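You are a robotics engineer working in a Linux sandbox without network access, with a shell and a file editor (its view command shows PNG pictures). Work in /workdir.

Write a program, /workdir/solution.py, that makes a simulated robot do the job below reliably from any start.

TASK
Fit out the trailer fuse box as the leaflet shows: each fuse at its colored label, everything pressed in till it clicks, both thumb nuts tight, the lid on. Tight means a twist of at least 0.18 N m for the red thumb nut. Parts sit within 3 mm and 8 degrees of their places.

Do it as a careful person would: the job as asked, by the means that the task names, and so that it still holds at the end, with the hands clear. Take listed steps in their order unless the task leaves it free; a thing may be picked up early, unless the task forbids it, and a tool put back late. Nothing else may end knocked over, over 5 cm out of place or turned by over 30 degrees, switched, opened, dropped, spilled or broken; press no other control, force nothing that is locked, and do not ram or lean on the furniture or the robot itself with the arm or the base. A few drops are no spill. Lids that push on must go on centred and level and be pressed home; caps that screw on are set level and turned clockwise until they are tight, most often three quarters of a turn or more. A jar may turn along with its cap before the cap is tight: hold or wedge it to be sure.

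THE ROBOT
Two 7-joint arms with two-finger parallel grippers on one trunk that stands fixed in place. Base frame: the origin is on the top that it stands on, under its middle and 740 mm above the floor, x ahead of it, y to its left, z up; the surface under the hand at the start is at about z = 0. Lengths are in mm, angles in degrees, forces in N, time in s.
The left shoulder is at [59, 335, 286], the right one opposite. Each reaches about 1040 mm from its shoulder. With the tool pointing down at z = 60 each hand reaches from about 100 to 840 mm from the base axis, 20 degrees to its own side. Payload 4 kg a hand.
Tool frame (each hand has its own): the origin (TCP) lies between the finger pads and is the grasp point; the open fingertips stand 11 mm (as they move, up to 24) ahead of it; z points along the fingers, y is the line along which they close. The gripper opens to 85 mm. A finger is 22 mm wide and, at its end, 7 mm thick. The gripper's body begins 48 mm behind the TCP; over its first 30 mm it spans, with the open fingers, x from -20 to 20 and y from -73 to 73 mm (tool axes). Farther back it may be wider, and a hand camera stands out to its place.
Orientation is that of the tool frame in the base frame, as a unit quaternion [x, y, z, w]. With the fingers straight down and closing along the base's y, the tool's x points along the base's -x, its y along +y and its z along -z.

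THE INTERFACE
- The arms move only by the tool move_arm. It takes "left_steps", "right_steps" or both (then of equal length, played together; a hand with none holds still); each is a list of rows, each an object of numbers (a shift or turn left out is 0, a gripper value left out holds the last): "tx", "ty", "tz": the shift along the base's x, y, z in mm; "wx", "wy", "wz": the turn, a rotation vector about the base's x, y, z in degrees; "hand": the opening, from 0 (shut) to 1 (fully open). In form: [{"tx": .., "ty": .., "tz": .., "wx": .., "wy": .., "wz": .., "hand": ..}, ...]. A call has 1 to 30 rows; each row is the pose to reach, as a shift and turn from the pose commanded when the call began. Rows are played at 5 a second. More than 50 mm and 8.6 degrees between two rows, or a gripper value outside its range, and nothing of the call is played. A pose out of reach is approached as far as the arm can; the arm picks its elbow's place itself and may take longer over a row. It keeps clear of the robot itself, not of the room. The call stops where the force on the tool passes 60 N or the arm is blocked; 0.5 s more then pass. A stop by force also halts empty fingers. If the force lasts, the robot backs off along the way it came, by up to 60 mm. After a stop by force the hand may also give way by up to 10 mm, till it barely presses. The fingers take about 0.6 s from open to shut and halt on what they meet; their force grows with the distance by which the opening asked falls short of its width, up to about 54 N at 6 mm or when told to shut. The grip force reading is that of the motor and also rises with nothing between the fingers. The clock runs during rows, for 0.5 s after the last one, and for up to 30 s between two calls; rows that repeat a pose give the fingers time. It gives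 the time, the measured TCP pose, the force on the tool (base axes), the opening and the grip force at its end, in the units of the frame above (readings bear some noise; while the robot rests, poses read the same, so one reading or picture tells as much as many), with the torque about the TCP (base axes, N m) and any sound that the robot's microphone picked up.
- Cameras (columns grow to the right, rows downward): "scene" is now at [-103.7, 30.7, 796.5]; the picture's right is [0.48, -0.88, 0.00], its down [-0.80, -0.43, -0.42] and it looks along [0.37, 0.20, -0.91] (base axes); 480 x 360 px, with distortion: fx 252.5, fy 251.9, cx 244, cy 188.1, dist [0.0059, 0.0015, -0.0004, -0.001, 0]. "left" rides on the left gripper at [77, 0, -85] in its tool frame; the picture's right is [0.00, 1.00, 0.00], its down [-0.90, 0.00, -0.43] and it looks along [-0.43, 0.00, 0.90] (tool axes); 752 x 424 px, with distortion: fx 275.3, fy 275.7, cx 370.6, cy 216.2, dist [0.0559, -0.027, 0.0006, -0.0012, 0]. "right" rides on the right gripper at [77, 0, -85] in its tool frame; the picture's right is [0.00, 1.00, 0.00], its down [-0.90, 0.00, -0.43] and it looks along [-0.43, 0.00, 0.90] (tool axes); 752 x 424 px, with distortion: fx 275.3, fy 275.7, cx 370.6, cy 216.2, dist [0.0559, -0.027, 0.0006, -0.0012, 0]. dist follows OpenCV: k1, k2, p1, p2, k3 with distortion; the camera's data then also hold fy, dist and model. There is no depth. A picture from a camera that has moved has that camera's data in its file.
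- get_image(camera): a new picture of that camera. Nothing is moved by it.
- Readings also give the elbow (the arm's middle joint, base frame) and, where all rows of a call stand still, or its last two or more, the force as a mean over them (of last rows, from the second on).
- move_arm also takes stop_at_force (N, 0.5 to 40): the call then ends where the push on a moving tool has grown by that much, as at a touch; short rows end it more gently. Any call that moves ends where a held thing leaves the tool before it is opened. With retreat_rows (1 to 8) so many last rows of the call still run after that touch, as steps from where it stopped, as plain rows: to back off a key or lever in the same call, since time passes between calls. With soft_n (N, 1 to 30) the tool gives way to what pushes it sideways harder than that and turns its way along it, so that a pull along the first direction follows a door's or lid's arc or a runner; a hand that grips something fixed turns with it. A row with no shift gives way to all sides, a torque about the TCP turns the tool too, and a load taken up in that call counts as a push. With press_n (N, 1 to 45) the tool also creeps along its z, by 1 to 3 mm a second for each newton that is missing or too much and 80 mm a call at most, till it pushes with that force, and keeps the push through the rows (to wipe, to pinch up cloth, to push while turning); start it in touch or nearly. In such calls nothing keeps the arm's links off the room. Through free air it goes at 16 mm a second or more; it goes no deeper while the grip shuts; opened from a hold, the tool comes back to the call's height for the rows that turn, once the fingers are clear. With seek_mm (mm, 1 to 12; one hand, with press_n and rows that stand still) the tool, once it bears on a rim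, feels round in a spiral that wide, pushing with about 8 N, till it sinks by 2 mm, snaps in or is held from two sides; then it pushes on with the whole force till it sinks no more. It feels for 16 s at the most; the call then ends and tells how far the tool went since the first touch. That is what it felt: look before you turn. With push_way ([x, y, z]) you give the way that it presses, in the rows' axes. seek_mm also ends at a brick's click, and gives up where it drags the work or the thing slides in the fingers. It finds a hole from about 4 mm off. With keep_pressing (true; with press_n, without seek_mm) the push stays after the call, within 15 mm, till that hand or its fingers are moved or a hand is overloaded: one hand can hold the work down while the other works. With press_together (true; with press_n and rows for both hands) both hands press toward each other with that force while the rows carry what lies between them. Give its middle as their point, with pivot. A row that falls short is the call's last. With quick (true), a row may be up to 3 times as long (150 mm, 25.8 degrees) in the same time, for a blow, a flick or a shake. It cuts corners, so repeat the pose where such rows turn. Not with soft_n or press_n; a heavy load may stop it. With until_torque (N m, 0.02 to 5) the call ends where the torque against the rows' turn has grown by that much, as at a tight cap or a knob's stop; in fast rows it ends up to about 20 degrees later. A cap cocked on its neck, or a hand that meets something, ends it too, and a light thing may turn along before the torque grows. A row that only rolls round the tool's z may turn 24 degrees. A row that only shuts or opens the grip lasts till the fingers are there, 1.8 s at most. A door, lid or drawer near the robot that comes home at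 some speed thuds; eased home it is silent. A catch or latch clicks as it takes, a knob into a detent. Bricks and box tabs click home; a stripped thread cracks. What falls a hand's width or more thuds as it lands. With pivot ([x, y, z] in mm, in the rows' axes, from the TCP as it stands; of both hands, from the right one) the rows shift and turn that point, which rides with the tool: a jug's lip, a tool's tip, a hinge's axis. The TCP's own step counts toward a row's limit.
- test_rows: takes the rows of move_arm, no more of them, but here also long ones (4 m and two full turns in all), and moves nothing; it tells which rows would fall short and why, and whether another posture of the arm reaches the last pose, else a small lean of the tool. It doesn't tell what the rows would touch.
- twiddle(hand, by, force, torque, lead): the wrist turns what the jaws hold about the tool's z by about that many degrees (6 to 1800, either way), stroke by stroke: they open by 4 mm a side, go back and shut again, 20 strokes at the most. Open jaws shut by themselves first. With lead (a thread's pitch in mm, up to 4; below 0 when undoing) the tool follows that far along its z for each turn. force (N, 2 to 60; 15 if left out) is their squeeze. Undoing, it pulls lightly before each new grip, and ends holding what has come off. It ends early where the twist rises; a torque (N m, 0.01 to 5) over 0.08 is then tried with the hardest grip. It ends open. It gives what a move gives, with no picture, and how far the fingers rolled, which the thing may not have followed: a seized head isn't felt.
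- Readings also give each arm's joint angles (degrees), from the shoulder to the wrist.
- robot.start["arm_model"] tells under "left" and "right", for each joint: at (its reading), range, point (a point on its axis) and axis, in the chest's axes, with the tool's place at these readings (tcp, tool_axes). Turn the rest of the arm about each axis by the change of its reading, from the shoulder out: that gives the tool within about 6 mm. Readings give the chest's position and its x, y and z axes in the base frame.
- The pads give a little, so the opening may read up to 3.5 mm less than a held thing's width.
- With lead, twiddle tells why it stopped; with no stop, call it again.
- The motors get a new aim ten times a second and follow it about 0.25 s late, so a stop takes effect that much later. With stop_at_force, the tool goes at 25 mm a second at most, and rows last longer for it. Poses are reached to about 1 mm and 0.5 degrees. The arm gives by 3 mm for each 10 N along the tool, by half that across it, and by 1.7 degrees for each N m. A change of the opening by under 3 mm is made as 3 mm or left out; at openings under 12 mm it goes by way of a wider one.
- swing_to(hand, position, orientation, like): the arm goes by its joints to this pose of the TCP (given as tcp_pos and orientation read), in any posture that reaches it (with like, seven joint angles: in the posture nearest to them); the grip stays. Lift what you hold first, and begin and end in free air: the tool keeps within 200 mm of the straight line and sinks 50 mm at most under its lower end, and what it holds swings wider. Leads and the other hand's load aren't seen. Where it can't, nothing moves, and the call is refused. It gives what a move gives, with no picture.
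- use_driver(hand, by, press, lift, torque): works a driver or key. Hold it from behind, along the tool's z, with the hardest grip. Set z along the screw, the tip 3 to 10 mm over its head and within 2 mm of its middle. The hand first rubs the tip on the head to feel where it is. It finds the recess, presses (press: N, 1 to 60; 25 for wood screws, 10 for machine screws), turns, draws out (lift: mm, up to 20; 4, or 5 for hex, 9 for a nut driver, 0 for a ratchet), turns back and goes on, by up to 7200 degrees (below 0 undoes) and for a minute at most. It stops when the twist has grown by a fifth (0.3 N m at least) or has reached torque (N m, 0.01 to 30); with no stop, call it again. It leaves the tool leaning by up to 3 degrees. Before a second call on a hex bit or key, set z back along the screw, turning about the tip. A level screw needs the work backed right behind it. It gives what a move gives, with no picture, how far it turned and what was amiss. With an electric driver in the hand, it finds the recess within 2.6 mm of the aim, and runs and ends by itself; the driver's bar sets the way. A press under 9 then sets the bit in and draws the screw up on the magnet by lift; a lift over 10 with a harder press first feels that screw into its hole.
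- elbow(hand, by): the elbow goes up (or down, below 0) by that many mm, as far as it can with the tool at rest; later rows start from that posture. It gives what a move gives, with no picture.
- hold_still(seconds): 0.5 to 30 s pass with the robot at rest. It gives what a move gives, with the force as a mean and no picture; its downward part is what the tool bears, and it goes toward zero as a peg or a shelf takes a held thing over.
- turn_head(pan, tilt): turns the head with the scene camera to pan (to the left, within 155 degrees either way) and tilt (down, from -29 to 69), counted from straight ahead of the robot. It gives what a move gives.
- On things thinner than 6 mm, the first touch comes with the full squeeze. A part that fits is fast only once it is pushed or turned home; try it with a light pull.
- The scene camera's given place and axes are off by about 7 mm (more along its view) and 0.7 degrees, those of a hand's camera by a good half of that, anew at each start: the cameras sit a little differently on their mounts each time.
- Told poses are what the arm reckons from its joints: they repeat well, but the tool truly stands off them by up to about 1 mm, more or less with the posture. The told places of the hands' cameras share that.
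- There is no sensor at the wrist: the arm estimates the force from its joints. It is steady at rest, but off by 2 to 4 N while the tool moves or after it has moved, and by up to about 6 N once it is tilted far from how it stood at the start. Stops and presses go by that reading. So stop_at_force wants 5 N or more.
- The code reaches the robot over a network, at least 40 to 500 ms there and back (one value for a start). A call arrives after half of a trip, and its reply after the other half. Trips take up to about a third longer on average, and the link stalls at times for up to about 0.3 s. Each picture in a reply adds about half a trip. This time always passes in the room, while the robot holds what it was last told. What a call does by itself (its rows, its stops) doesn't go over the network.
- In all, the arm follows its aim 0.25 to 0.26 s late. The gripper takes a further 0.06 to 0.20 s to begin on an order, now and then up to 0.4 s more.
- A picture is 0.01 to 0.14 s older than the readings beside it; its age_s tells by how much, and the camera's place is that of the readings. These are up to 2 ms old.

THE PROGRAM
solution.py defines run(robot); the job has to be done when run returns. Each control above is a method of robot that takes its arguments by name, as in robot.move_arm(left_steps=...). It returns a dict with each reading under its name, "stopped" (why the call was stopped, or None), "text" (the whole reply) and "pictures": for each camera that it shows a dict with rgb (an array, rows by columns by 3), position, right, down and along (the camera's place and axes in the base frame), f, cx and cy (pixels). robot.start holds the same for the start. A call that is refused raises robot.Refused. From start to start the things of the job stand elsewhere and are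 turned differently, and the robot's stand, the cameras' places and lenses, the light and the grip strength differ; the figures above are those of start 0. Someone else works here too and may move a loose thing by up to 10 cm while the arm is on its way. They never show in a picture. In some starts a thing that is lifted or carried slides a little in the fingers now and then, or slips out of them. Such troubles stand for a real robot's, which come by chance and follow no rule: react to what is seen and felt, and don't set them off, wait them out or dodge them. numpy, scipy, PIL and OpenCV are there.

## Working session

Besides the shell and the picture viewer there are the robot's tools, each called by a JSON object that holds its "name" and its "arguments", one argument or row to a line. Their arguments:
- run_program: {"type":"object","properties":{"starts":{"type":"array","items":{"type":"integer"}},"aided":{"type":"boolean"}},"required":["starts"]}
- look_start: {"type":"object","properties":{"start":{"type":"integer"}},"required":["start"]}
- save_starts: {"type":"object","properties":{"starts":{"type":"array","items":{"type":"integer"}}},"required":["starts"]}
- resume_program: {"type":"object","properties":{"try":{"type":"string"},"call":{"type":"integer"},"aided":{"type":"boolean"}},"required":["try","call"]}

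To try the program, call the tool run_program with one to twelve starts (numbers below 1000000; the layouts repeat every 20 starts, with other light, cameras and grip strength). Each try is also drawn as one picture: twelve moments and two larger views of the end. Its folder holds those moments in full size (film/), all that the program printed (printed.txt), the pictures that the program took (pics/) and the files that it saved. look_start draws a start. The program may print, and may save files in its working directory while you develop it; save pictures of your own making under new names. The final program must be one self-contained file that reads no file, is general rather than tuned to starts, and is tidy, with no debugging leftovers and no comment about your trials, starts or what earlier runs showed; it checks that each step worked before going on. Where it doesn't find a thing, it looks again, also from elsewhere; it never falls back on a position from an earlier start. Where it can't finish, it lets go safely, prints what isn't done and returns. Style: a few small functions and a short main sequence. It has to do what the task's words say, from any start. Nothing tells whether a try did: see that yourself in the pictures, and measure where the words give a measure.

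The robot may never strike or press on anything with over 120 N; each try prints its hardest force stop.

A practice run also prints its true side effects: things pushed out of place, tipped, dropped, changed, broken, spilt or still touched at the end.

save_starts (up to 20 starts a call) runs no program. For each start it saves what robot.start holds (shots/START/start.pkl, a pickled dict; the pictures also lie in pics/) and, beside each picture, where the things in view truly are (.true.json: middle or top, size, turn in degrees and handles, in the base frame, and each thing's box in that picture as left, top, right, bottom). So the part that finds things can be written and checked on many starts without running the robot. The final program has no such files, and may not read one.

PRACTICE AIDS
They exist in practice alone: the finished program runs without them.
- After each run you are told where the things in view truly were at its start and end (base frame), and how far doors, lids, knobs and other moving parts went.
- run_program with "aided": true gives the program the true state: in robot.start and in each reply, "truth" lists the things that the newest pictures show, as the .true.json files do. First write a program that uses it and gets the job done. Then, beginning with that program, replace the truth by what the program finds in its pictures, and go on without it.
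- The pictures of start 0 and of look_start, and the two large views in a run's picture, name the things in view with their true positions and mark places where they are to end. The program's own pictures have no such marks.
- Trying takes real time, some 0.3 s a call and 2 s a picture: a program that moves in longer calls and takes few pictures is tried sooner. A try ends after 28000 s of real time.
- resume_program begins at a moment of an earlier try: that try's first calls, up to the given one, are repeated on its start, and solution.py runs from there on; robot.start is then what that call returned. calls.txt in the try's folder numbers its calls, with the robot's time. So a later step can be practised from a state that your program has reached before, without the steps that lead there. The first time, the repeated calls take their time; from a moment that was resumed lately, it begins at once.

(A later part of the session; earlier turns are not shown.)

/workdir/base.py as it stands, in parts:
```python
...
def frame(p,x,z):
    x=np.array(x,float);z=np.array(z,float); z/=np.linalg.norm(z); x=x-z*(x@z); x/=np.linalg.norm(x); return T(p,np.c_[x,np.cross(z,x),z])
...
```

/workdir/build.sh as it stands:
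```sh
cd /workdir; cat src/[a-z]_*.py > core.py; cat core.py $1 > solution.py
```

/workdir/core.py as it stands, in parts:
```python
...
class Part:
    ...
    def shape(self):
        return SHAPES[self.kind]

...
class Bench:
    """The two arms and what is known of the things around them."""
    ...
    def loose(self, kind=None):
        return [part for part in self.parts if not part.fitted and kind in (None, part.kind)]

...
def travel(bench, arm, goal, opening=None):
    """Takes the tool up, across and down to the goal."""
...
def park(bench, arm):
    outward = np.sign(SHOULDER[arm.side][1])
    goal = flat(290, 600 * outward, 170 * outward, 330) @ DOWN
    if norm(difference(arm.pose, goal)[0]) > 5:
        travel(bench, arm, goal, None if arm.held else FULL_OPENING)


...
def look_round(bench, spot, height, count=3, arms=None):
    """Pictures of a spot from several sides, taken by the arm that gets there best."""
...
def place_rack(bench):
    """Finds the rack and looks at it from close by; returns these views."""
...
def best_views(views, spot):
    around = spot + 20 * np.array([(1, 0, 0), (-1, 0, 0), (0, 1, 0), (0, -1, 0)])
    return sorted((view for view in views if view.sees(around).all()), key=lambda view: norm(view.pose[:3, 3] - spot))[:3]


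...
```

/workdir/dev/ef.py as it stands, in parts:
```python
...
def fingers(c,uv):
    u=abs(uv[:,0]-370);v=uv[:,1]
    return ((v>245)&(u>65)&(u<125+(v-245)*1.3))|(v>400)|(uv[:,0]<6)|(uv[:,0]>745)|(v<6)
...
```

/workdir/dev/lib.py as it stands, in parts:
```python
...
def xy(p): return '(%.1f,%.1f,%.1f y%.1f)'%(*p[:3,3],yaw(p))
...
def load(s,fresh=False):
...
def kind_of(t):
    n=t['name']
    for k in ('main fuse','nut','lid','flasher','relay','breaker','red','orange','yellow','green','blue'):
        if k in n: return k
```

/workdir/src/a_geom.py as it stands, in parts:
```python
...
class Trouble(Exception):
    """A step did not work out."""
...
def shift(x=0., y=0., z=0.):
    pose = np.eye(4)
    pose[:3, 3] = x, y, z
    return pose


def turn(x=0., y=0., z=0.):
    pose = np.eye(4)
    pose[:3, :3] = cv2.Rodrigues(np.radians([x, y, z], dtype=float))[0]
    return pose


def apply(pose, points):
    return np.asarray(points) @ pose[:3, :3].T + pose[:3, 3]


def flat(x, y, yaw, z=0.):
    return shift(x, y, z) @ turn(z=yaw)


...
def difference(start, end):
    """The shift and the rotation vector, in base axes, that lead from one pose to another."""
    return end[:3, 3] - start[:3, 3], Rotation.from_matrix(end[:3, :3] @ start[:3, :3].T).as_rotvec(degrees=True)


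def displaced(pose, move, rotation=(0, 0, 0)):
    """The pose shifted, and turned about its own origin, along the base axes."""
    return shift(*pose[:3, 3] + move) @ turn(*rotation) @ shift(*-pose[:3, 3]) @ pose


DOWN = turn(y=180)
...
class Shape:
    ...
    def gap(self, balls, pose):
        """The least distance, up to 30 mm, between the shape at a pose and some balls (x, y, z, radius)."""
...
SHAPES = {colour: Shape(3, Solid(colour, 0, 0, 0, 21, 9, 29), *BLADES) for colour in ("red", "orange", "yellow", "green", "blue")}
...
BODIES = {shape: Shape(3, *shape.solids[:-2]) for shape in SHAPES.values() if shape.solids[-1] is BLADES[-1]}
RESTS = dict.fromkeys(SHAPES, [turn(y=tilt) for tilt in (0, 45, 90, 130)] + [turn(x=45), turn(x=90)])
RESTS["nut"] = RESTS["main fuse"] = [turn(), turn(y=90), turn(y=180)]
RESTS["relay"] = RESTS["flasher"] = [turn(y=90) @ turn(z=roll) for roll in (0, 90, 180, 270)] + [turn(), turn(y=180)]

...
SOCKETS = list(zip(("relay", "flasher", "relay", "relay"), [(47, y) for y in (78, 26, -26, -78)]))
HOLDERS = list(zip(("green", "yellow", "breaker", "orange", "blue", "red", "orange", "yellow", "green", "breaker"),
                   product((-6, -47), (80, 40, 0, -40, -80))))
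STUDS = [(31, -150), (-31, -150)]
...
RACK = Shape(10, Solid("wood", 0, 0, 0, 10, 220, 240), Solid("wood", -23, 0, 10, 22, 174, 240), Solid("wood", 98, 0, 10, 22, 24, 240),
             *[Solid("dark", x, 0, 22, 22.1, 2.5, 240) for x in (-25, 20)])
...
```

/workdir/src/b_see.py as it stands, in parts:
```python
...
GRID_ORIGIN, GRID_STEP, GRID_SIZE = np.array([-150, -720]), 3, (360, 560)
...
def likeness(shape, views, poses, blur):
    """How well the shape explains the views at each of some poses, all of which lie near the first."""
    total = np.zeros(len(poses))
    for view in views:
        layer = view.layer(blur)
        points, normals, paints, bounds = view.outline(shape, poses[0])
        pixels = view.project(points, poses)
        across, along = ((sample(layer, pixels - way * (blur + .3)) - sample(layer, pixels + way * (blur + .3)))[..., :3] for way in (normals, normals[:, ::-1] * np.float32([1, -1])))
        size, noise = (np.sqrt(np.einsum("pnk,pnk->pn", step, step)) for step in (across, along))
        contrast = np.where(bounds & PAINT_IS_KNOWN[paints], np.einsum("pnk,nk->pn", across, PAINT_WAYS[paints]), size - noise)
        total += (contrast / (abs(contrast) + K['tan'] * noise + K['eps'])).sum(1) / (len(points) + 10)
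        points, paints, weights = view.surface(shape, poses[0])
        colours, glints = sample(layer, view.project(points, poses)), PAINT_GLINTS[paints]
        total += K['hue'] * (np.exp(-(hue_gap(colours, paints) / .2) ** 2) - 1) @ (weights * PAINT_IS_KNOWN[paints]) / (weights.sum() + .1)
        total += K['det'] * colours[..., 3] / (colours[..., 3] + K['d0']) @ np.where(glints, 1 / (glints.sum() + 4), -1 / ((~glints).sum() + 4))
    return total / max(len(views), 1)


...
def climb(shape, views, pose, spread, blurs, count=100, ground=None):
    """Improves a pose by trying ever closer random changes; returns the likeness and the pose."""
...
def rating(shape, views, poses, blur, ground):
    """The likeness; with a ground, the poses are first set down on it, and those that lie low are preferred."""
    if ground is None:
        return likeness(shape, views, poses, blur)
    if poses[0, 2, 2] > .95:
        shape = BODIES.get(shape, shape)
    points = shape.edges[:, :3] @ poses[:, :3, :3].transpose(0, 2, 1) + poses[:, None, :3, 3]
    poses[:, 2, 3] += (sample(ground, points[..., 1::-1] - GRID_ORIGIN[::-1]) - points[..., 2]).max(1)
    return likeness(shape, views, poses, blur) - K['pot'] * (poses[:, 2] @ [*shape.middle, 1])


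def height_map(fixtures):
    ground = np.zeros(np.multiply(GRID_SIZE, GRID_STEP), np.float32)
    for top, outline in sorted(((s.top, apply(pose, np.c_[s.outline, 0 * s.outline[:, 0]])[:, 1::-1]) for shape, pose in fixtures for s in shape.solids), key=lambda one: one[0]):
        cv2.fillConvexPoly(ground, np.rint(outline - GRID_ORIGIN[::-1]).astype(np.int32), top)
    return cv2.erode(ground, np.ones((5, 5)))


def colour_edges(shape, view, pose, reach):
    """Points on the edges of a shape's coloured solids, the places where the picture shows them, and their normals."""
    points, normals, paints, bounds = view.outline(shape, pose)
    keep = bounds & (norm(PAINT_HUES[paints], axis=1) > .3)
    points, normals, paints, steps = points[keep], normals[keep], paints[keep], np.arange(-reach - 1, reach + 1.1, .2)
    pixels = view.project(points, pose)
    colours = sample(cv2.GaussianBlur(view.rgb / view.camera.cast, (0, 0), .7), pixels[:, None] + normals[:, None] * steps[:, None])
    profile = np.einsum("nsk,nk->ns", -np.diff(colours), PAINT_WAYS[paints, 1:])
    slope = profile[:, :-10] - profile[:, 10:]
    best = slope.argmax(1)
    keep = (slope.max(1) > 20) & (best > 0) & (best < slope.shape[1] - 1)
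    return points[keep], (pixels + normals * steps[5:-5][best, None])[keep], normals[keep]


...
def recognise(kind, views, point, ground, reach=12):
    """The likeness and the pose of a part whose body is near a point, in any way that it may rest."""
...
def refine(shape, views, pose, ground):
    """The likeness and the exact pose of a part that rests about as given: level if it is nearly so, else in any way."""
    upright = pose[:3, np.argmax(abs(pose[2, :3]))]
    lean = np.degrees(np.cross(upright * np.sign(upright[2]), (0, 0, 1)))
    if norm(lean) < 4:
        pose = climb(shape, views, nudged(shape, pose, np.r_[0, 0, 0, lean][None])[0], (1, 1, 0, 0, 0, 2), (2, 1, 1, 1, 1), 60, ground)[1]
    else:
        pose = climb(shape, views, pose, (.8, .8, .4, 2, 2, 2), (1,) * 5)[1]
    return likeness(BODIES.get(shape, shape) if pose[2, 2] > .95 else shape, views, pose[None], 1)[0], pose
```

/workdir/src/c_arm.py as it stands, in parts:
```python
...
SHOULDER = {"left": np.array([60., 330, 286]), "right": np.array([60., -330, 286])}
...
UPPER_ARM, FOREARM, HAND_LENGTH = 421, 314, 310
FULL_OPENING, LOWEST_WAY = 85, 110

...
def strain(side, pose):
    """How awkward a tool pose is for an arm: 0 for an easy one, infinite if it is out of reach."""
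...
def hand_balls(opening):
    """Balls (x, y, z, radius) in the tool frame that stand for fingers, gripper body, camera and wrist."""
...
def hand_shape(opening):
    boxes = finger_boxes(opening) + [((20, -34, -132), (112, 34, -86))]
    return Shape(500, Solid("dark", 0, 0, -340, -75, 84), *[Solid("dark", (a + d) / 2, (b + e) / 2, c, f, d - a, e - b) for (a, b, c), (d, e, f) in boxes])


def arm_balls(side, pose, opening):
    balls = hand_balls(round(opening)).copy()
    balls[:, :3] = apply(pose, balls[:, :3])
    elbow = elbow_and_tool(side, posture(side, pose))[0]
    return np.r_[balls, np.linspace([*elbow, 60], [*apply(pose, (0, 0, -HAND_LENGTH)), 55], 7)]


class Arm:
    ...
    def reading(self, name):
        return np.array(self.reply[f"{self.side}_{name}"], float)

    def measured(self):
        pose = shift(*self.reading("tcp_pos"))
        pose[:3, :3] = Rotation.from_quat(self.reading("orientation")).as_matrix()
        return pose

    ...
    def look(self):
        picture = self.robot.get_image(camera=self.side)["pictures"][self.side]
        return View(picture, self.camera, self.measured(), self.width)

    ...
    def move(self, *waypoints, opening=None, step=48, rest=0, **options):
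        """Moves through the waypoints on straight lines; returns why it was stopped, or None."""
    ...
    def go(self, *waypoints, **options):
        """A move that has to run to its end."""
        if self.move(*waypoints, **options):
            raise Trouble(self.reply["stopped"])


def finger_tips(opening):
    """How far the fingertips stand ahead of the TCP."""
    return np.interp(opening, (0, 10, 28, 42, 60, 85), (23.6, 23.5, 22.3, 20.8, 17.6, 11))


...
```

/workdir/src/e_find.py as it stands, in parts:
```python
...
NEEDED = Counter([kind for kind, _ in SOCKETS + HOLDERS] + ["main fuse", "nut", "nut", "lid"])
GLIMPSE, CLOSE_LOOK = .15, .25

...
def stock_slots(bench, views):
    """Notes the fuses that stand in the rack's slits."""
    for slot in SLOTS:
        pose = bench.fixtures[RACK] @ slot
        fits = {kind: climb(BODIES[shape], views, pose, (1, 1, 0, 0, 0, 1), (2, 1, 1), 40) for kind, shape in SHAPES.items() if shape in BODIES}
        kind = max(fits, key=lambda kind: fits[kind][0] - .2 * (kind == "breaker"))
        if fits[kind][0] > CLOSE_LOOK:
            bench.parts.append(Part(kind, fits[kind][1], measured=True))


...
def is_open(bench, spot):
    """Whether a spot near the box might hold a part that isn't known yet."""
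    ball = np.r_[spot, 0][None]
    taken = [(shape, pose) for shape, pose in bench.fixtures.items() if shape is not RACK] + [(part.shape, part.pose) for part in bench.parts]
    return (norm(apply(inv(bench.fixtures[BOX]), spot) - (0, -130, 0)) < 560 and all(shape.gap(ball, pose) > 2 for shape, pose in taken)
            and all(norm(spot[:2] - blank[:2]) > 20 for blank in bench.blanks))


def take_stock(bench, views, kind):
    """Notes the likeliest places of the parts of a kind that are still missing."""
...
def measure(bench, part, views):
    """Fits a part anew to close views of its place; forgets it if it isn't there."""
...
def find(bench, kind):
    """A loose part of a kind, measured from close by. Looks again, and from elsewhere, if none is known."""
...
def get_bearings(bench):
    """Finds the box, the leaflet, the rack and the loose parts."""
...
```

```bash
cd /workdir/dev; cat > t20.py <<'E'
from lib import *
TR={};FA={}
for s in map(int,sys.argv[1:]):
    b,V,C,G,T=load(s); rng=np.random.default_rng(s); RV=[v for t,g in G.items() if t[0]=='rack' for v in g]
    if len(RV)>2:
        core.look_round=lambda *a,**k:RV; place_rack(b)
        for k,p in (('nut',(-78,-30,32)),('nut',(-78,-90,32)),('main fuse',(-78,60,29))):
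            p=apply(b.fixtures[RACK],p); sc,q=recognise(k,best_views(RV,p),p,b.ground); TR.setdefault(k,[]).append('%.2f(%.1f,%.0f)'%(sc,norm(apply(q,SHAPES[k].middle)-p),np.degrees(np.arccos(q[2,2].clip(-1,1)))))
        for k,p in (('red',(-78,-30,32)),('nut',(-25,46,32)),('relay',(-25,-92,32)),('main fuse',(20,-92,32)),('orange',(75,0,20)),('yellow',(-78,90,25))):
            p=apply(b.fixtures[RACK],p); W=best_views(RV,p); FA.setdefault(k+'*',[]).append('%.2f'%recognise(k,W,p,b.ground)[0])
    for tag,g in G.items():
        k=kind_of(dict(name=tag[0]))
        if not k or k=='lid' or len(g)<2: continue
        c=np.array(tag[1]); t=[t for t in T if tuple(t['centre'])==tag[1]][0]; sc,p=recognise(k,g,c+(3,-2,0),b.ground); e=norm(apply(p,SHAPES[k].middle)-c); dt=np.degrees(np.arccos(p[2,2]))-t['tilt']
        TR.setdefault(k if k in('relay','flasher') else 'fuse',[]).append('%.2f'%sc+('(%d:%.1f,%.0f,%.1f)'%(s,e,dt,p[2,0]) if e>1.6 or abs(dt)>4 or (k in('relay','flasher') and abs(p[2,0])>.3) else ''))
        a=rng.uniform(0,7); q=c+55*np.array([np.cos(a),np.sin(a),0])
        if all(norm(q-t['centre'])>45 for t in T if kind_of(t)=='relay'): FA.setdefault('relay',[]).append('%.2f'%recognise('relay',g,q,b.ground)[0])
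        if rng.random()<.3: FA.setdefault('breaker',[]).append('%.2f'%recognise('breaker',g,q,b.ground)[0])
for n,D in(('true',TR),('false',FA)):
    for k,v in D.items(): print(n,k,' '.join(sorted(v,reverse=n=='false')[:8 if n=='false' else 99]))
E
export OMP_NUM_THREADS=1; python t20.py 0 1 3 4 5 6 > ../tmp/a.txt & python t20.py 7 8 9 11 12 19; wait; cat ../tmp/a.txt
```

```text
true nut 0.47(0.5,0) 0.48(0.5,0) 0.49(0.5,0) 0.49(0.5,0) 0.49(0.7,0) 0.50(0.5,0) 0.50(0.5,0) 0.50(0.5,0) 0.51(0.5,0) 0.51(0.6,0) 0.52(0.6,0) 0.53(0.5,0)
true main fuse 0.44(0.6,0) 0.46(0.5,0) 0.46(0.9,0) 0.47(0.7,0) 0.48(0.9,0) 0.50(0.5,0)
true relay 0.22(11:3.4,1,-0.2) 0.28 0.32 0.32 0.34 0.35 0.35 0.37 0.37 0.37 0.38 0.40(8:1.8,-0,0.0) 0.43 0.44 0.44 0.48 0.48
true flasher 0.39 0.43 0.43(9:2.8,5,1.0) 0.48(8:1.1,1,1.0) 0.50(12:2.3,-1,1.0) 0.51(7:1.6,1,1.0)
true fuse 0.30(8:4.0,-36,0.2) 0.37(9:1.9,-8,-0.6) 0.42 0.49 0.51 0.51 0.52(7:1.3,5,-1.0) 0.53 0.55 0.56 0.60 0.60 0.61 0.66
false red* 0.15 0.14 0.14 0.13 0.12 0.10
false nut* 0.10 0.09 0.06 0.05 0.04 0.03
false relay* 0.11 0.06 0.06 0.04 0.03 0.03
false main fuse* 0.20 0.17 0.17 0.17 0.14 0.12
false orange* 0.07 0.02 0.01 0.00 -0.08 -0.05
false yellow* 0.09 0.05 0.03 0.02 0.01 -0.02
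false relay 0.36 0.25 0.23 0.22 0.21 0.20 0.19 0.18
false breaker 0.20 0.18 0.17 0.15 0.14 0.13 0.12 0.11
true nut 0.47(1.1,5) 0.48(0.6,180) 0.48(0.9,0) 0.48(1.0,0) 0.48(1.0,0) 0.50(0.5,0) 0.50(0.6,0) 0.50(0.8,0) 0.50(1.1,0) 0.50(1.1,0) 0.51(0.9,0) 0.51(1.8,7)
true main fuse 0.42(0.8,0) 0.46(1.0,0) 0.47(0.8,0) 0.47(0.9,0) 0.50(1.1,0) 0.52(0.5,0)
true fuse 0.39(3:0.8,-7,-0.6) 0.40 0.42 0.44(5:1.9,-10,-0.6) 0.46 0.49 0.50 0.51 0.51(4:1.5,-7,-1.0) 0.56 0.58 0.59 0.59 0.60 0.61
true relay 0.29 0.30 0.31 0.33 0.34 0.34(0:1.7,-0,0.0) 0.34(4:1.7,-1,1.0) 0.36(5:1.8,2,-0.1) 0.38 0.38(1:2.2,4,-0.1) 0.40(4:2.3,0,0.0) 0.42 0.43(0:1.6,-0,0.1) 0.43(3:11.1,-80,0.2) 0.45 0.49 0.50 0.50(5:9.0,-79,0.2)
true flasher 0.44(4:2.1,-1,-0.0) 0.46 0.47 0.47(5:1.6,4,1.0) 0.52 0.52(1:1.3,4,1.0)
false red* 0.15 0.13 0.12 0.12 0.12 0.11
false nut* 0.08 0.06 0.05 0.03 0.03 0.03
false relay* 0.10 0.09 0.09 0.08 0.03 0.01
false main fuse* 0.34 0.25 0.16 0.12 0.09 0.07
false orange* 0.05 0.03 0.01 0.01 -0.02 -0.00
false yellow* 0.11 0.03 0.00 -0.03 -0.01 -0.00
false breaker 0.32 0.25 0.24 0.24 0.19 0.18 0.16 0.16
false relay 0.28 0.26 0.26 0.21 0.20 0.18 0.17 0.17
```

```bash
cd /workdir && python - <<'E'
p='src/b_see.py'; s=open(p).read()
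s=s.replace(".sum(1) / (len(points) + 10)",".sum(1) / (len(points) / 2 + len(shape.edges) / 4)")
open(p,'w').write(s)
E
sh build.sh ""; cd dev; export OMP_NUM_THREADS=1; python t20.py 0 1 3 4 5 6 > ../tmp/a.txt & python t20.py 7 8 9 11 12 19; wait; cat ../tmp/a.txt | grep -v '\*'
```

```text
true nut 0.49(0.5,0) 0.51(0.5,0) 0.51(0.6,0) 0.52(0.5,0) 0.52(0.5,0) 0.52(0.5,0) 0.52(0.7,0) 0.53(0.5,0) 0.53(0.6,0) 0.54(0.8,7) 0.55(0.5,0) 0.55(0.6,0)
true main fuse 0.49(0.6,0) 0.52(0.8,0) 0.53(0.5,0) 0.53(0.7,0) 0.56(0.9,0) 0.57(0.5,0)
true relay 0.25(11:3.3,1,-0.2) 0.32 0.34 0.35 0.37 0.39 0.40 0.40 0.41 0.42 0.43(8:1.7,-0,0.0) 0.45 0.47 0.47 0.48 0.51 0.51
true flasher 0.39 0.39(9:2.8,3,1.0) 0.41 0.42(8:1.1,1,1.0) 0.46(12:2.2,-1,-1.0) 0.47(7:1.9,3,-0.1)
true fuse 0.38(9:3.6,-22,0.4) 0.41(8:1.7,-29,-0.3) 0.54 0.60 0.63 0.64(7:1.4,5,-1.0) 0.65 0.66 0.67 0.69 0.72 0.74 0.76 0.78
false red* 0.20 0.19 0.18 0.17 0.17 0.16
false nut* 0.10 0.07 0.04 0.04 0.03 0.02
false relay* 0.13 0.08 0.08 0.07 0.06 0.04
false main fuse* 0.29 0.22 0.21 0.21 0.17 0.16
false orange* 0.15 0.09 0.03 -0.06 -0.03 -0.02
false yellow* 0.14 0.12 0.07 0.06 0.06 0.04
false relay 0.36 0.28 0.27 0.25 0.23 0.20 0.19 0.19
false breaker 0.23 0.22 0.20 0.20 0.15 0.13 0.13 0.12
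true nut 0.49(1.0,0) 0.49(1.0,4) 0.50(0.8,0) 0.50(0.9,0) 0.51(1.6,7) 0.52(0.5,0) 0.52(0.6,0) 0.52(0.8,0) 0.52(1.0,0) 0.52(1.0,0) 0.53(0.8,0) 0.53(0.9,0)
true main fuse 0.49(0.7,0) 0.50(1.1,0) 0.53(0.7,0) 0.53(0.8,0) 0.53(0.9,0) 0.61(0.5,0)
true fuse 0.45(5:0.9,4,-0.8) 0.47(3:3.5,-33,0.2) 0.53 0.55 0.59 0.62 0.62 0.63(4:1.3,4,-1.0) 0.65 0.69 0.72 0.72 0.73 0.75 0.75
true relay 0.32 0.35 0.35 0.36 0.36(4:2.3,-0,-0.0) 0.37(0:1.7,-0,0.0) 0.38 0.40(1:2.1,4,-0.1) 0.42 0.42(5:1.8,2,-0.1) 0.43 0.43(4:2.3,-0,0.0) 0.47 0.48 0.49 0.50 0.51 0.53
true flasher 0.42 0.44(4:2.1,-1,-0.0) 0.45 0.46 0.47 0.48
false breaker 0.33 0.32 0.28 0.26 0.26 0.22 0.19 0.18
false relay 0.30 0.29 0.22 0.20 0.20 0.18 0.17 0.17
```

```bash
cd /workdir && python - <<'E'
p='src/b_see.py'; s=open(p).read()
s=s.replace('''    if poses[0, 2, 2] > .95:
        shape = BODIES.get(shape, shape)
''','')
s=s.replace("likeness(BODIES.get(shape, shape) if pose[2, 2] > .95 else shape, views, pose[None], 1)","likeness(shape, views, pose[None], 1)")
s=s.replace("(.8, .8, .4, 2, 2, 2), (1,) * 5)","(1, 1, .5, 3, 3, 3), (2, 2) + (1,) * 6)")
i=s.index("def height_map"); j=s.index("def colour_edges")
s=s[:i]+'''def height_map(fixtures):
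    """The height of whatever a loose part would rest on, mm by mm; a dark line on wood is a slit."""
    ground = np.zeros(np.multiply(GRID_SIZE, GRID_STEP), np.float32)
    for solid, pose in sorted(((solid, pose) for shape, pose in fixtures for solid in shape.solids), key=lambda one: one[0].top):
        outline = apply(pose, np.pad(solid.outline, ((0, 0), (0, 1))))[:, 1::-1] - GRID_ORIGIN[::-1]
        cv2.fillConvexPoly(ground, np.rint(outline).astype(np.int32), solid.top - 12 * (solid.length < 3))
    return cv2.erode(ground, np.ones((4, 4)))


'''+s[j:]
open(p,'w').write(s)
p='src/a_geom.py'; s=open(p).read()
s=s.replace('''RESTS["relay"] = RESTS["flasher"] = [turn(y=90) @ turn(z=roll) for roll in (0, 90, 180, 270)] + [turn(), turn(y=180)]''','''RESTS["relay"] = RESTS["flasher"] = [turn(y=90) @ turn(z=roll) for roll in (0, 90, 270)] + [turn(), turn(y=180)]''')
s=s.replace('[turn(), turn(y=90), turn(y=180)]','[turn(), turn(y=90)]')
open(p,'w').write(s)
p='src/e_find.py'; s=open(p).read()
s=s.replace("GLIMPSE, CLOSE_LOOK = .15, .25","GLIMPSE, CLOSE_LOOK = .15, .28")
s=s.replace('''        fits = {kind: climb(BODIES[shape], views, pose, (1, 1, 0, 0, 0, 1), (2, 1, 1), 40) for kind, shape in SHAPES.items() if shape in BODIES}
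        kind = max(fits, key=lambda kind: fits[kind][0] - .2 * (kind == "breaker"))
        if fits[kind][0] > CLOSE_LOOK:
            bench.parts.append(Part(kind, fits[kind][1], measured=True))
''','''        fits = [(*climb(BODIES[shape], views, pose, (1, 1, 0, 0, 0, 1), (2, 1, 1), 40), kind) for kind, shape in SHAPES.items() if shape in BODIES]
        score, pose, kind = max(((score - .13 * (kind == "breaker"), pose, kind) for score, pose, kind in fits), key=itemgetter(0))
        if score > .11 and is_open(bench, apply(pose, (0, 0, 10))):
            bench.parts.append(Part(kind, pose, measured=True))
''')
open(p,'w').write(s)
E
cat > src/f_handle.py <<'E'


# ---------------------------------------------------------------- picking up, handing over, setting down

@dataclass(eq=False)
class Grip:
    """A pose of the tool in a part's frame. It serves to "fit" the part, to "hand over" or only to "shift" it."""
    use: str
    pose: np.ndarray
    width: float
    cost: float = 0


def make_grips(use, closing, approach, tips, width, cost=0):
    """The two grips, half a turn apart, that put the middle of the fingertips at a point."""
    pose = shift(*np.subtract(tips, finger_tips(width) * np.array(approach)))
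    pose[:3, :3] = np.transpose([np.cross(closing, approach), closing, approach])
    return [Grip(use, pose @ turn(z=roll), width, cost) for roll in (0, 180)]


@lru_cache(None)
def grips(kind):
    shape, axes = SHAPES[kind], np.eye(3)
    axis, tips, width = {"relay": (1, 13, 28), "flasher": (1, 16, 26), "breaker": (0, 13, 9), "main fuse": (0, 2, 22), "nut": (0, 6, 27),
                         "lid": (0, 61, 9)}.get(kind, (0, 8.5, 9))
    found = make_grips("fit", axes[axis], -axes[2], (0, 0, tips), width)
    if kind == "nut":
        return [replace(found[0], pose=turn(z=roll) @ found[0].pose) for roll in range(0, 360, 45)] + shifting_grips(shape)
    if kind == "lid":
        return [grip for tilt in (0, 15, -15, 28, -28) for grip in
                make_grips("fit", axes[0], -turn(x=tilt)[:3, 2], (0, 0, tips + abs(tilt) / 8), width, abs(tilt) / 10)]
    for axis, sign, depth in product(*([(1,), (1, -1), (3.5, 2)] if shape in BODIES else [(0, 1), (1, -1), (7, 2)] if kind != "main fuse" else [()] * 3)):
        approach = sign * axes[1 - axis]
        tips = shape.middle * axes[axis] + depth * approach + (0, 0, 0 if kind == "relay" and axis else 2.5)
        found += make_grips("hand over", axes[axis], approach, tips, 2 * shape.half[axis], 3 + 2 * (depth < 3))
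    return found + shifting_grips(shape)


def shifting_grips(shape):
    found = []
    for axis, angle, depth in product(range(3), range(0, 360, 15), (7, 3.5, 0, -3)):
        closing, middle = np.eye(3)[axis], np.r_[0, 0, shape.top / 2]
        approach = turn(*closing * angle)[:3, :3] @ np.roll(closing, 1)
        middle[axis] = shape.middle[axis]
        if shape.half[axis] < 25:
            found += make_grips("shift", closing, approach, middle + depth * approach, 2 * shape.half[axis], 12 - depth / 3 + (axis == 2))
    return found


def pick_options(bench, part):
    """All the ways to grip a part where it lies: cost, arm, grip and opening, the best first."""
    options = []
    for arm, grip in product(bench.arms, grips(part.kind)):
        pose = part.pose @ grip.pose
        if pose[2, 2] > -.6:
            continue
        cost = grip.cost + strain(arm.side, pose) + 6 * (1 + pose[2, 2]) + norm(arm.pose[:2, 3] - pose[:2, 3]) / 800
        if cost < np.inf and bench.room(arm, pose, grip.width, part) > .2 and bench.room(arm, pose @ shift(z=-HOVER), grip.width + 16, part) > 4:
            for slack in (16, 11, 7):
                room = min(bench.room(arm, shift(z=4) @ pose, grip.width + slack, part), 4)
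                if room > .5 and bench.room(arm, pose, grip.width + slack, part) > 0:
                    options.append((cost + 1.5 * (4 - room) + 1.5 * (8 - slack / 2) ** 2 / 7, arm, grip, grip.width + slack))
    return sorted(options, key=itemgetter(0))


def seat_options(bench, arm, grip, seats):
    """The seats (in the box's frame) that an arm can serve with a grip, each with its cost, the best first."""
    poses = [(arm.box @ seat @ grip.pose, seat) for seat in seats]
    options = [(strain(arm.side, pose) + strain(arm.side, shift(z=40) @ pose), seat) for pose, seat in poses
               if bench.room(arm, shift(z=3) @ pose, grip.width + 6) > 0]
    return sorted((option for option in options if option[0] < np.inf), key=itemgetter(0))


def meeting_options(bench, giver, kind, grip, seats):
    """The ways to hand a part over: cost, the giver's tool pose and the taker's grip, the best first."""
    taker, options = bench.other(giver), []
    toward = np.sign(SHOULDER[taker.side][1])
    for other in [other for other in grips(kind) if other.use == "fit"]:
        relative = inv(grip.pose) @ other.pose
        balls = [hand_balls(round(other.width + slack)) for slack in (0, HANDOVER_SLACK)]
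        seat_costs = [cost for cost, _ in seat_options(bench, taker, other, seats)]
        if not seat_costs or min(hand_shape(round(grip.width)).gap(some, inv(relative)) for some in balls) < .5:
            continue
        for x, y, z, yaw in product((290, 350, 410), (0, 70, -70), (150, 210), (0, 20, -20)):
            for roll in (90, -90):
                pose = flat(x, y, yaw, z) @ turn(x=45 * toward) @ DOWN @ turn(z=roll)
                if (pose @ relative)[2, 2] < 0:
                    cost = strain(giver.side, pose) + strain(taker.side, pose @ relative) + strain(taker.side, pose @ relative @ shift(z=-HOVER))
                    options.append((cost + seat_costs[0] + z / 100 + abs(yaw) / 40 + abs(y) / 200, pose, other))
    for cost, pose, other in sorted(options, key=itemgetter(0)):
        taking = pose @ inv(grip.pose) @ other.pose
        if cost < np.inf and min(bench.gap(arm_balls(arm.side, at, 40), floor=66) for arm, at in ((giver, pose), (taker, taking))) > 14:
            yield cost, pose, other


def plan_pick(bench, part, seats):
    """The best way to take a part toward its seat; None if no hand can get at it."""
    for _, arm, grip, opening in pick_options(bench, part):
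        if (grip.use == "fit" and seat_options(bench, arm, grip, seats) or grip.use == "shift" or part.kind == "lid" and not seats
                or grip.use == "hand over" and any(meeting_options(bench, arm, part.kind, grip, seats))):
            return arm, grip, opening


def close_look(bench, arm):
    """A picture in which the hands hide only what is really behind them."""
    view = arm.look()
    view.blockers = [each.hand for each in bench.arms if norm(each.pose[:3, 3] - arm.pose[:3, 3]) < 250]
    return view


def shut(arm, width):
    """Shuts the fingers and checks that they hold something of this width."""
    arm.go(opening=0, rest=2)
    if not -4.5 < arm.width - width < 4:
        raise Trouble("the fingers didn't get hold of it")


def let_go(arm, back=HOVER, slack=9):
    arm.held = None
    arm.go(opening=arm.width + slack, rest=2)
    arm.go(arm.pose @ shift(z=-back))


def pick(bench, arm, part, grip, opening):
    park(bench, bench.other(arm))
    travel(bench, arm, part.pose @ grip.pose @ shift(z=-HOVER), max(opening, 40))
    part.measured, view = False, close_look(bench, arm)
    shape = BODIES.get(part.shape, part.shape) if part.pose[2, 2] > .95 else part.shape
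    score, pose = climb(shape, [view], part.pose, (1, 1, 0, 0, 0, 1.5), (2, 1, 1, 1), 60)
    if score < STILL_THERE or norm(apply(pose, part.shape.middle) - apply(part.pose, part.shape.middle)) > 4:
        raise Trouble("it isn't where it was")
    part.pose, goal = pose, pose @ grip.pose
    arm.go(goal @ shift(z=-HOVER), opening=opening, rest=1)
    if arm.move(goal, stop_at_force=12, rest=1) and norm(difference(goal, arm.pose)[0]) > 3:
        raise Trouble("the fingers met something on their way")
    shut(arm, grip.width)
    actual = inv(part.pose) @ arm.measured()
    actual = actual @ shift(y=(inv(actual) @ grip.pose)[1, 3])
    actual[:3, :3] = grip.pose[:3, :3]
    arm.held, arm.grip = part, replace(grip, pose=actual)
    bench.parts.remove(part)
    arm.go(shift(z=HOVER) @ arm.pose, step=25)


def check_hold(arm, views):
    """Measures where the held part sits between the fingers."""
    tool, shape = arm.measured(), arm.held.shape
    if arm.width < arm.grip.width - 4.5:
        raise Trouble("it slipped out of the fingers")
    expected = tool @ inv(arm.grip.pose)
    axes = np.kron(np.eye(2), tool[:3, :3].T)
    score, pose = climb(shape, views, expected, np.diag((1.5, .4, 1.5, .5, 3, .5)) @ axes, (2, 2, 1, 1, 1, 1))
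    arm.grip = replace(arm.grip, pose=inv(pose) @ tool)


def hand_over(bench, giver, seats):
    """Lets the other hand take the part by its top; returns that arm."""
    taker, part = bench.other(giver), giver.held
    for _, pose, grip in meeting_options(bench, giver, part.kind, giver.grip, seats):
        break
    else:
        raise Trouble("the hands can't meet")
    travel(bench, giver, pose)
    travel(bench, taker, pose @ inv(giver.grip.pose) @ grip.pose @ shift(z=-HOVER), 50)
    check_hold(giver, [close_look(bench, arm) for arm in bench.arms])
    part.pose = giver.measured() @ inv(giver.grip.pose)
    goal = part.pose @ grip.pose
    taker.go(goal @ shift(z=-30), opening=grip.width + HANDOVER_SLACK, rest=1)
    taker.go(goal, stop_at_force=12, rest=1)
    shut(taker, grip.width)
    taker.held, taker.grip = part, grip
    let_go(giver, slack=24)
    check_hold(taker, [close_look(bench, arm) for arm in bench.arms])
    park(bench, giver)
    return taker


def resting_poses(kind):
    """Level poses in which a part is easy to pick up again."""
    rests = [turn()] if kind in ("nut", "main fuse", "lid") else [turn(y=90), turn(y=-90)] if SHAPES[kind] in BODIES else [turn(x=90), turn(x=-90), turn(y=90)]
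    return [turn(z=yaw) @ rest @ shift(*-SHAPES[kind].middle) for rest, yaw in product(rests, range(0, 360, 30))]


def free_spots(bench, radius):
    """Places on the table with room all round them, the handiest for both arms first."""
    spots = sorted(product(range(110, 520, 20), range(-260, 620, 20)), key=lambda spot: norm(np.subtract(spot, (330, 0))))
    return [spot for spot in spots if bench.gap(np.array([(*spot, 10, radius)]), floor=-200) > 0 and is_open(bench, np.r_[spot, 10])]


def set_down(bench, arm):
    """Lays the held part on a free spot of the table, as nearly at rest as the grip allows."""
    part, options = arm.held, []
    for rank, spot in enumerate(free_spots(bench, norm(part.shape.half[:2]) + 35)[:60:4]):
        for rest, lean in product(resting_poses(part.kind), (0, 20, -20, 40, -40)):
            pose = shift(*spot) @ displaced(rest, (0, 0, 0), lean * (rest @ arm.grip.pose)[:3, 1]) @ arm.grip.pose
            if pose[2, 2] < -.55:
                balls = np.r_[part.shape.balls(pose @ inv(arm.grip.pose)), np.c_[apply(pose, hand_balls(round(arm.width))[:, :3]), hand_balls(round(arm.width))[:, 3]]]
                pose = shift(z=1 - (balls[:, 2] - balls[:, 3]).min()) @ pose
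                options.append((strain(arm.side, pose) + abs(lean) / 8 + 3 * (1 + pose[2, 2]) + rank / 4, pose))
    for cost, pose in sorted(options, key=itemgetter(0)):
        if cost < np.inf and bench.room(arm, shift(z=5) @ pose, arm.width + 14) > 4:
            travel(bench, arm, shift(z=HOVER) @ pose)
            arm.move(pose, stop_at_force=10)
            bench.parts.append(Part(part.kind, arm.pose @ inv(arm.grip.pose)))
            bench.blanks = []
            return let_go(arm, slack=14)
    raise Trouble("there is no room to lay it down")


def fetch(bench, kind, seats):
    """Gets a part of a kind into a hand that can fit it; returns that arm."""
    for _ in range(4):
        part = find(bench, kind)
        plan = plan_pick(bench, part, seats)
        if not plan:
            part = min(bench.loose(), key=lambda other: (other is part, norm(other.middle - part.middle)))
            plan = part.measured and plan_pick(bench, part, [])
        if not plan:
            raise Trouble("no hand gets at it")
        arm, grip, opening = plan
        pick(bench, arm, part, grip, opening)
        if part.kind == kind and grip.use != "shift":
            return arm if grip.use == "fit" else hand_over(bench, arm, seats)
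        set_down(bench, arm)
    raise Trouble("it doesn't come to lie well")


def recover(bench):
    """After a trouble: frees the hands, and looks for what they have lost."""
    for arm in sorted(bench.arms, key=lambda arm: arm.held is not None):
        arm.pose = arm.measured()
        if arm.held:
            arm.move(opening=0, rest=2)
        if arm.held and arm.width > arm.grip.width - 4.5:
            arm.move(shift(z=max(0, LOWEST_WAY - arm.pose[2, 3])) @ arm.pose, step=20)
            park(bench, bench.other(arm))
            set_down(bench, arm)
        elif arm.pose[2, 3] < 320:
            lost, spot = arm.held, arm.pose[:3, 3] * (1, 1, 0)
            let_go(arm)
            if lost:
                bench.blanks = []
                take_stock(bench, look_round(bench, spot, 230), lost.kind)
E
cat > src/g_job.py <<'E'


# ---------------------------------------------------------------- the job

def lower(bench, arm, seats, rise):
    """Lowers the held part from over its seat until it bears on something; returns the tool's pose for the seated part."""
    options = seat_options(bench, arm, arm.grip, seats)
    if not options:
        raise Trouble("the hand can't bring it to its place")
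    seat = arm.box @ options[0][1]
    travel(bench, arm, shift(z=rise) @ seat @ arm.grip.pose)
    check_hold(arm, [close_look(bench, arm)])
    goal = seat @ arm.grip.pose
    arm.go(shift(z=rise - 8) @ goal, rest=1)
    arm.move(shift(z=-3) @ goal, step=4, stop_at_force=10)
    return goal


def height_over(arm, goal):
    return arm.measured()[2, 3] - goal[2, 3]


def press(arm):
    """Pushes straight down, ever harder, until it clicks; returns whether it did."""
    start = arm.pose
    for depth in (7, 11, 13.5, 16, 18, 20, 22):
        stopped = arm.move(shift(z=-depth) @ start, step=2.5, rest=1)
        if stopped or arm.reply.get("heard") or arm.reading("force")[2] > 49:
            break
    clicked = bool(arm.reply.get("heard"))
    arm.move(shift(z=arm.measured()[2, 3] - start[2, 3]) @ start if not stopped else arm.pose)
    return clicked


def finish(bench, arm, seat):
    bench.parts.append(Part(arm.held.kind, seat, measured=True, fitted=True))
    let_go(arm)


def plug_in(bench, kind, place):
    seats = [flat(*place, yaw, 35) for yaw in ((0, 180) if SHAPES[kind] in BODIES else (0,))]
    arm = fetch(bench, kind, seats)
    goal = lower(bench, arm, seats, 32)
    if height_over(arm, goal) > 7 or not press(arm):
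        raise Trouble("it didn't click in")
    finish(bench, arm, arm.box @ seats[0])


def lay_main_fuse(bench):
    seats = [flat(0, STUDS[0][1], yaw, 30) for yaw in (90, -90)]
    arm = fetch(bench, "main fuse", seats)
    goal = lower(bench, arm, seats, 26)
    if height_over(arm, goal) > 2.5:
        raise Trouble("it didn't go over the studs")
    finish(bench, arm, arm.box @ seats[0])


def screw_on(bench, stud):
    seats = [flat(*stud, yaw, 39) for yaw in range(0, 360, 45)]
    arm = fetch(bench, "nut", seats)
    goal = lower(bench, arm, seats, 18)
    if height_over(arm, goal) > 1.5:
        raise Trouble("it didn't go onto the stud")
    for _ in range(6):
        arm.reply = bench.robot.twiddle(hand=arm.side, by=1800, torque=.3, lead=.25)
        if "twist" in arm.reply["text"]:
            break
    arm.pose = arm.measured()
    finish(bench, arm, arm.box @ flat(*stud, 0, 32))


def close_lid(bench):
    seats = [flat(0, 0, yaw, 12) for yaw in (0, 180)]
    arm = fetch(bench, "lid", seats)
    goal = lower(bench, arm, seats, 70)
    if height_over(arm, goal) > 7 or not press(arm):
        raise Trouble("it didn't click on")
    finish(bench, arm, arm.box @ seats[0])


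def attempt(bench, name, step, *arguments):
    """Tries a step several times; returns whether it was done."""
    for _ in range(6):
        try:
            step(bench, *arguments)
            return True
        except Trouble as trouble:
            print(f"{name}: {trouble}")
            for _ in range(3):
                with suppress(Trouble):
                    recover(bench)
                    break
    return False


def steps():
    return ([(f"{kind} at {place}", plug_in, kind, place) for kind, place in SOCKETS + HOLDERS] + [("main fuse", lay_main_fuse)]
            + [(f"thumb nut at {stud}", screw_on, stud) for stud in STUDS] + [("lid", close_lid)])


def run(robot):
    bench = Bench(robot)
    get_bearings(bench)
    for step in steps():
        if not attempt(bench, *step):
            print("Not done:", step[0])
    for arm in bench.arms:
        park(bench, arm)
E
sed -i 's/^FULL_OPENING, LOWEST_WAY = 85, 110/FULL_OPENING, LOWEST_WAY, HOVER, HANDOVER_SLACK = 85, 110, 50, 16/' src/c_arm.py; sed -i 's/^GLIMPSE, CLOSE_LOOK = .15, .28/GLIMPSE, CLOSE_LOOK, STILL_THERE = .15, .28, .15/' src/e_find.py; sh build.sh ""; cd dev; cat > t21.py <<'E'
from lib import *
for s in map(int,sys.argv[1:]):
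    b,V,C,G,T=load(s); t0=time.time(); RV=[v for t,g in G.items() if t[0]=='rack' for v in g]
    if len(RV)<3: continue
    core.look_round=lambda *a,**k:RV; core.place_box=lambda b:0
    get_bearings(b); o=''; t1=time.time()
    for p in b.parts:
        d=[norm(apply(p.pose,p.shape.middle)-t['centre']) for t in T if kind_of(t)==p.kind]+[99]
        if min(d)>3: o+=' %s:%d'%(p.kind,min(d))+(xy(p.pose) if min(d)>15 else '')
    print(s,'%.0fs'%(t1-t0),dict(NEEDED-Counter(p.kind for p in b.parts)),o)
    for p in b.loose():
        g=[g for t,g in G.items() if t[0]!='rack' and norm(p.middle[:2]-np.array(t[1][:2]))<25]
        if g and not p.measured: measure(b,p,g[0])
    o=''; left=b.loose()
    for kind,place in SOCKETS+HOLDERS+[('main fuse',0),('nut',0),('lid',0)]:
        p=next((p for p in left if p.kind==kind),None)
        if not p: continue
        left.remove(p)
        seats={'main fuse':[flat(0,-150,y,30) for y in(90,-90)],'nut':[flat(31,-150,y,39) for y in range(0,360,45)],'lid':[flat(0,0,y,12) for y in(0,180)]}.get(kind) or [flat(*place,y,35) for y in((0,180) if SHAPES[kind] in BODIES else(0,))]
        pl=plan_pick(b,p,seats)
        o+=' %s:'%kind[:3]+('%s%s%d/%d'%(pl[0].side[0].upper(),pl[1].use[0],pl[2]-pl[1].width,np.degrees(np.arccos(-(p.pose@pl[1].pose)[2,2].clip(-1,1)))) if pl else 'NONE')
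    print('   ',o,'%.0fs'%(time.time()-t1))
E
export OMP_NUM_THREADS=1; python t21.py 1 3 4 5 6 > ../tmp/a.txt 2>&1 & python t21.py 7 8 9 11 12; wait; cat ../tmp/a.txt
```

```text
7 32s {}  nut:59(306.6,-159.6,22.0 y103.8) breaker:99(743.7,-199.7,9.3 y179.7) lid:99(315.9,551.6,0.0 y20.0) relay:75(397.3,178.4,54.0 y-178.9)
     rel:Rs16/27 fla:Rh16/6 rel:Lh11/0 rel:Lh16/0 gre:Lf16/0 yel:Rf16/0 bre:Rf16/0 ora:Ls16/13 blu:Lf16/0 red:Lf16/0 ora:Ls16/15 yel:Rf16/0 gre:Rf16/0 bre:Lf16/44 mai:Lf16/0 nut:Rf16/0 25s
8 31s {}  nut:59(254.6,-537.8,22.0 y28.5) flasher:3 main fuse:99(-22.5,-512.1,11.5 y-148.1) lid:99(375.9,294.9,0.0 y95.0)
     rel:Rs16/14 fla:Rh16/15 rel:Rs16/29 rel:Rh16/0 gre:Rf16/0 yel:Rf16/0 bre:Rf16/0 ora:Rh16/0 blu:Rh16/0 red:Rs16/14 ora:Ls16/0 yel:Rs16/12 gre:Rf16/0 bre:Rf16/0 mai:Rs16/29 nut:Rs16/15 16s
9 27s {}  main fuse:99(356.0,-332.4,10.4 y-60.0)
     rel:Rh16/0 fla:Rs16/15 rel:Rh16/0 rel:Lh16/0 gre:Rf16/0 yel:Rf16/0 bre:Rf16/0 ora:Rf16/0 blu:Rh16/0 red:Rf16/0 ora:NONE yel:Rf16/0 gre:Rs16/35 bre:Rf16/0 mai:Ls11/16 nut:Rf16/0 15s
11 26s {}  nut:59(306.9,-159.9,22.0 y48.4) main fuse:99(349.8,95.4,6.4 y-90.2) lid:99(274.3,596.2,0.0 y25.0) relay:99(385.9,348.4,54.0 y-90.6)
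     rel:Ls16/15 fla:Rh16/0 rel:Rh7/0 rel:Lh16/0 gre:Lf16/0 yel:Rf16/0 bre:Rf16/0 ora:Lf16/0 blu:Lf16/0 red:Lf16/0 ora:Rs16/29 yel:Rs16/15 gre:Rf16/0 bre:Rf16/0 mai:NONE nut:Rf16/0 24s
12 23s {}  nut:60(308.0,-519.3,22.0 y-127.4) main fuse:99(357.4,-233.6,11.0 y82.3) lid:99(305.7,341.0,0.0 y165.0) relay:99(353.5,-109.1,54.0 y-175.8)
     rel:Rh16/0 fla:Rh16/0 rel:NONE rel:Rh16/0 gre:Rf16/0 yel:Rf16/0 bre:Rf16/0 ora:Rf16/0 blu:Rs16/0 red:Rf16/0 ora:Rh11/0 yel:Rf16/0 gre:Rf16/0 bre:Rf16/0 mai:Rs16/30 nut:Rf16/0 17s
1 26s {}  nut:59(206.3,-159.1,22.0 y-35.1) main fuse:99(275.3,103.0,42.3 y-85.6) lid:99(237.5,555.5,0.0 y0.0) relay:99(255.6,215.8,55.5 y-8.2)
     rel:Rs16/29 fla:Ls16/0 rel:Lh16/4 rel:Lh16/16 gre:Rf16/0 yel:Rf16/0 bre:Rf16/0 ora:Ls16/0 blu:Rf16/0 red:Rf16/0 ora:Rs16/0 yel:Rf16/0 gre:Rf16/0 bre:Rf16/0 nut:Lf16/0 23s
3 31s {}  nut:60(305.3,-161.0,23.2 y75.5) blue:11 main fuse:99(371.3,99.5,22.7 y-110.0) lid:99(368.8,627.9,0.0 y140.0)
     rel:Rh16/7 fla:Rh16/0 rel:Ls16/6 rel:Ls16/0 gre:Lf16/0 yel:Rf16/0 bre:Rf16/0 ora:Lh16/0 blu:Ls16/20 red:Lf16/0 ora:NONE yel:Rf16/0 gre:Rh16/0 bre:Rf16/0 mai:Ls16/25 nut:Rf16/0 25s
4 25s {}  nut:59(199.6,-170.8,22.0 y145.7) main fuse:99(130.4,74.0,11.4 y-117.9) lid:99(185.7,635.0,0.0 y165.0) relay:99(421.3,445.7,14.0 y-73.1)
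     rel:Ls16/14 fla:Lh16/4 rel:Ls16/15 rel:NONE gre:Rf16/0 yel:Rf16/0 bre:Rf16/0 ora:Rf16/0 blu:Rf16/0 red:Rf16/0 ora:Lh11/13 yel:Rf16/0 gre:Rf16/0 bre:Rf16/0 nut:Lf16/0 21s
5 27s {}  nut:59(307.8,-209.2,22.0 y161.5) main fuse:88(331.8,16.8,12.4 y-104.6) lid:99(378.7,540.8,0.0 y150.0)
     rel:Ls16/6 fla:Lh16/0 rel:Lh16/0 rel:Rh11/7 gre:Rf16/0 yel:Rf16/0 bre:Rf16/0 ora:Lh16/0 blu:Ls16/13 red:Rf16/0 ora:Rs7/17 yel:Rf16/0 gre:Rh16/0 bre:Rf16/0 mai:Ls11/5 nut:Rf16/0 24s
6 29s {}  nut:59(306.9,-159.8,22.0 y137.0) main fuse:99(355.7,94.3,5.9 y91.9) lid:99(435.9,618.9,0.0 y175.0)
     rel:Rh16/0 fla:Rh16/0 rel:Lh16/0 rel:Lh16/0 gre:Lf16/0 yel:Rf16/0 bre:Rf16/0 ora:Lh16/0 blu:Ls16/15 red:Lf16/0 ora:Lh16/6 yel:Rf16/0 gre:Rf16/0 bre:Rf16/0 mai:Ls16/9 nut:Rf16/0 28s
```

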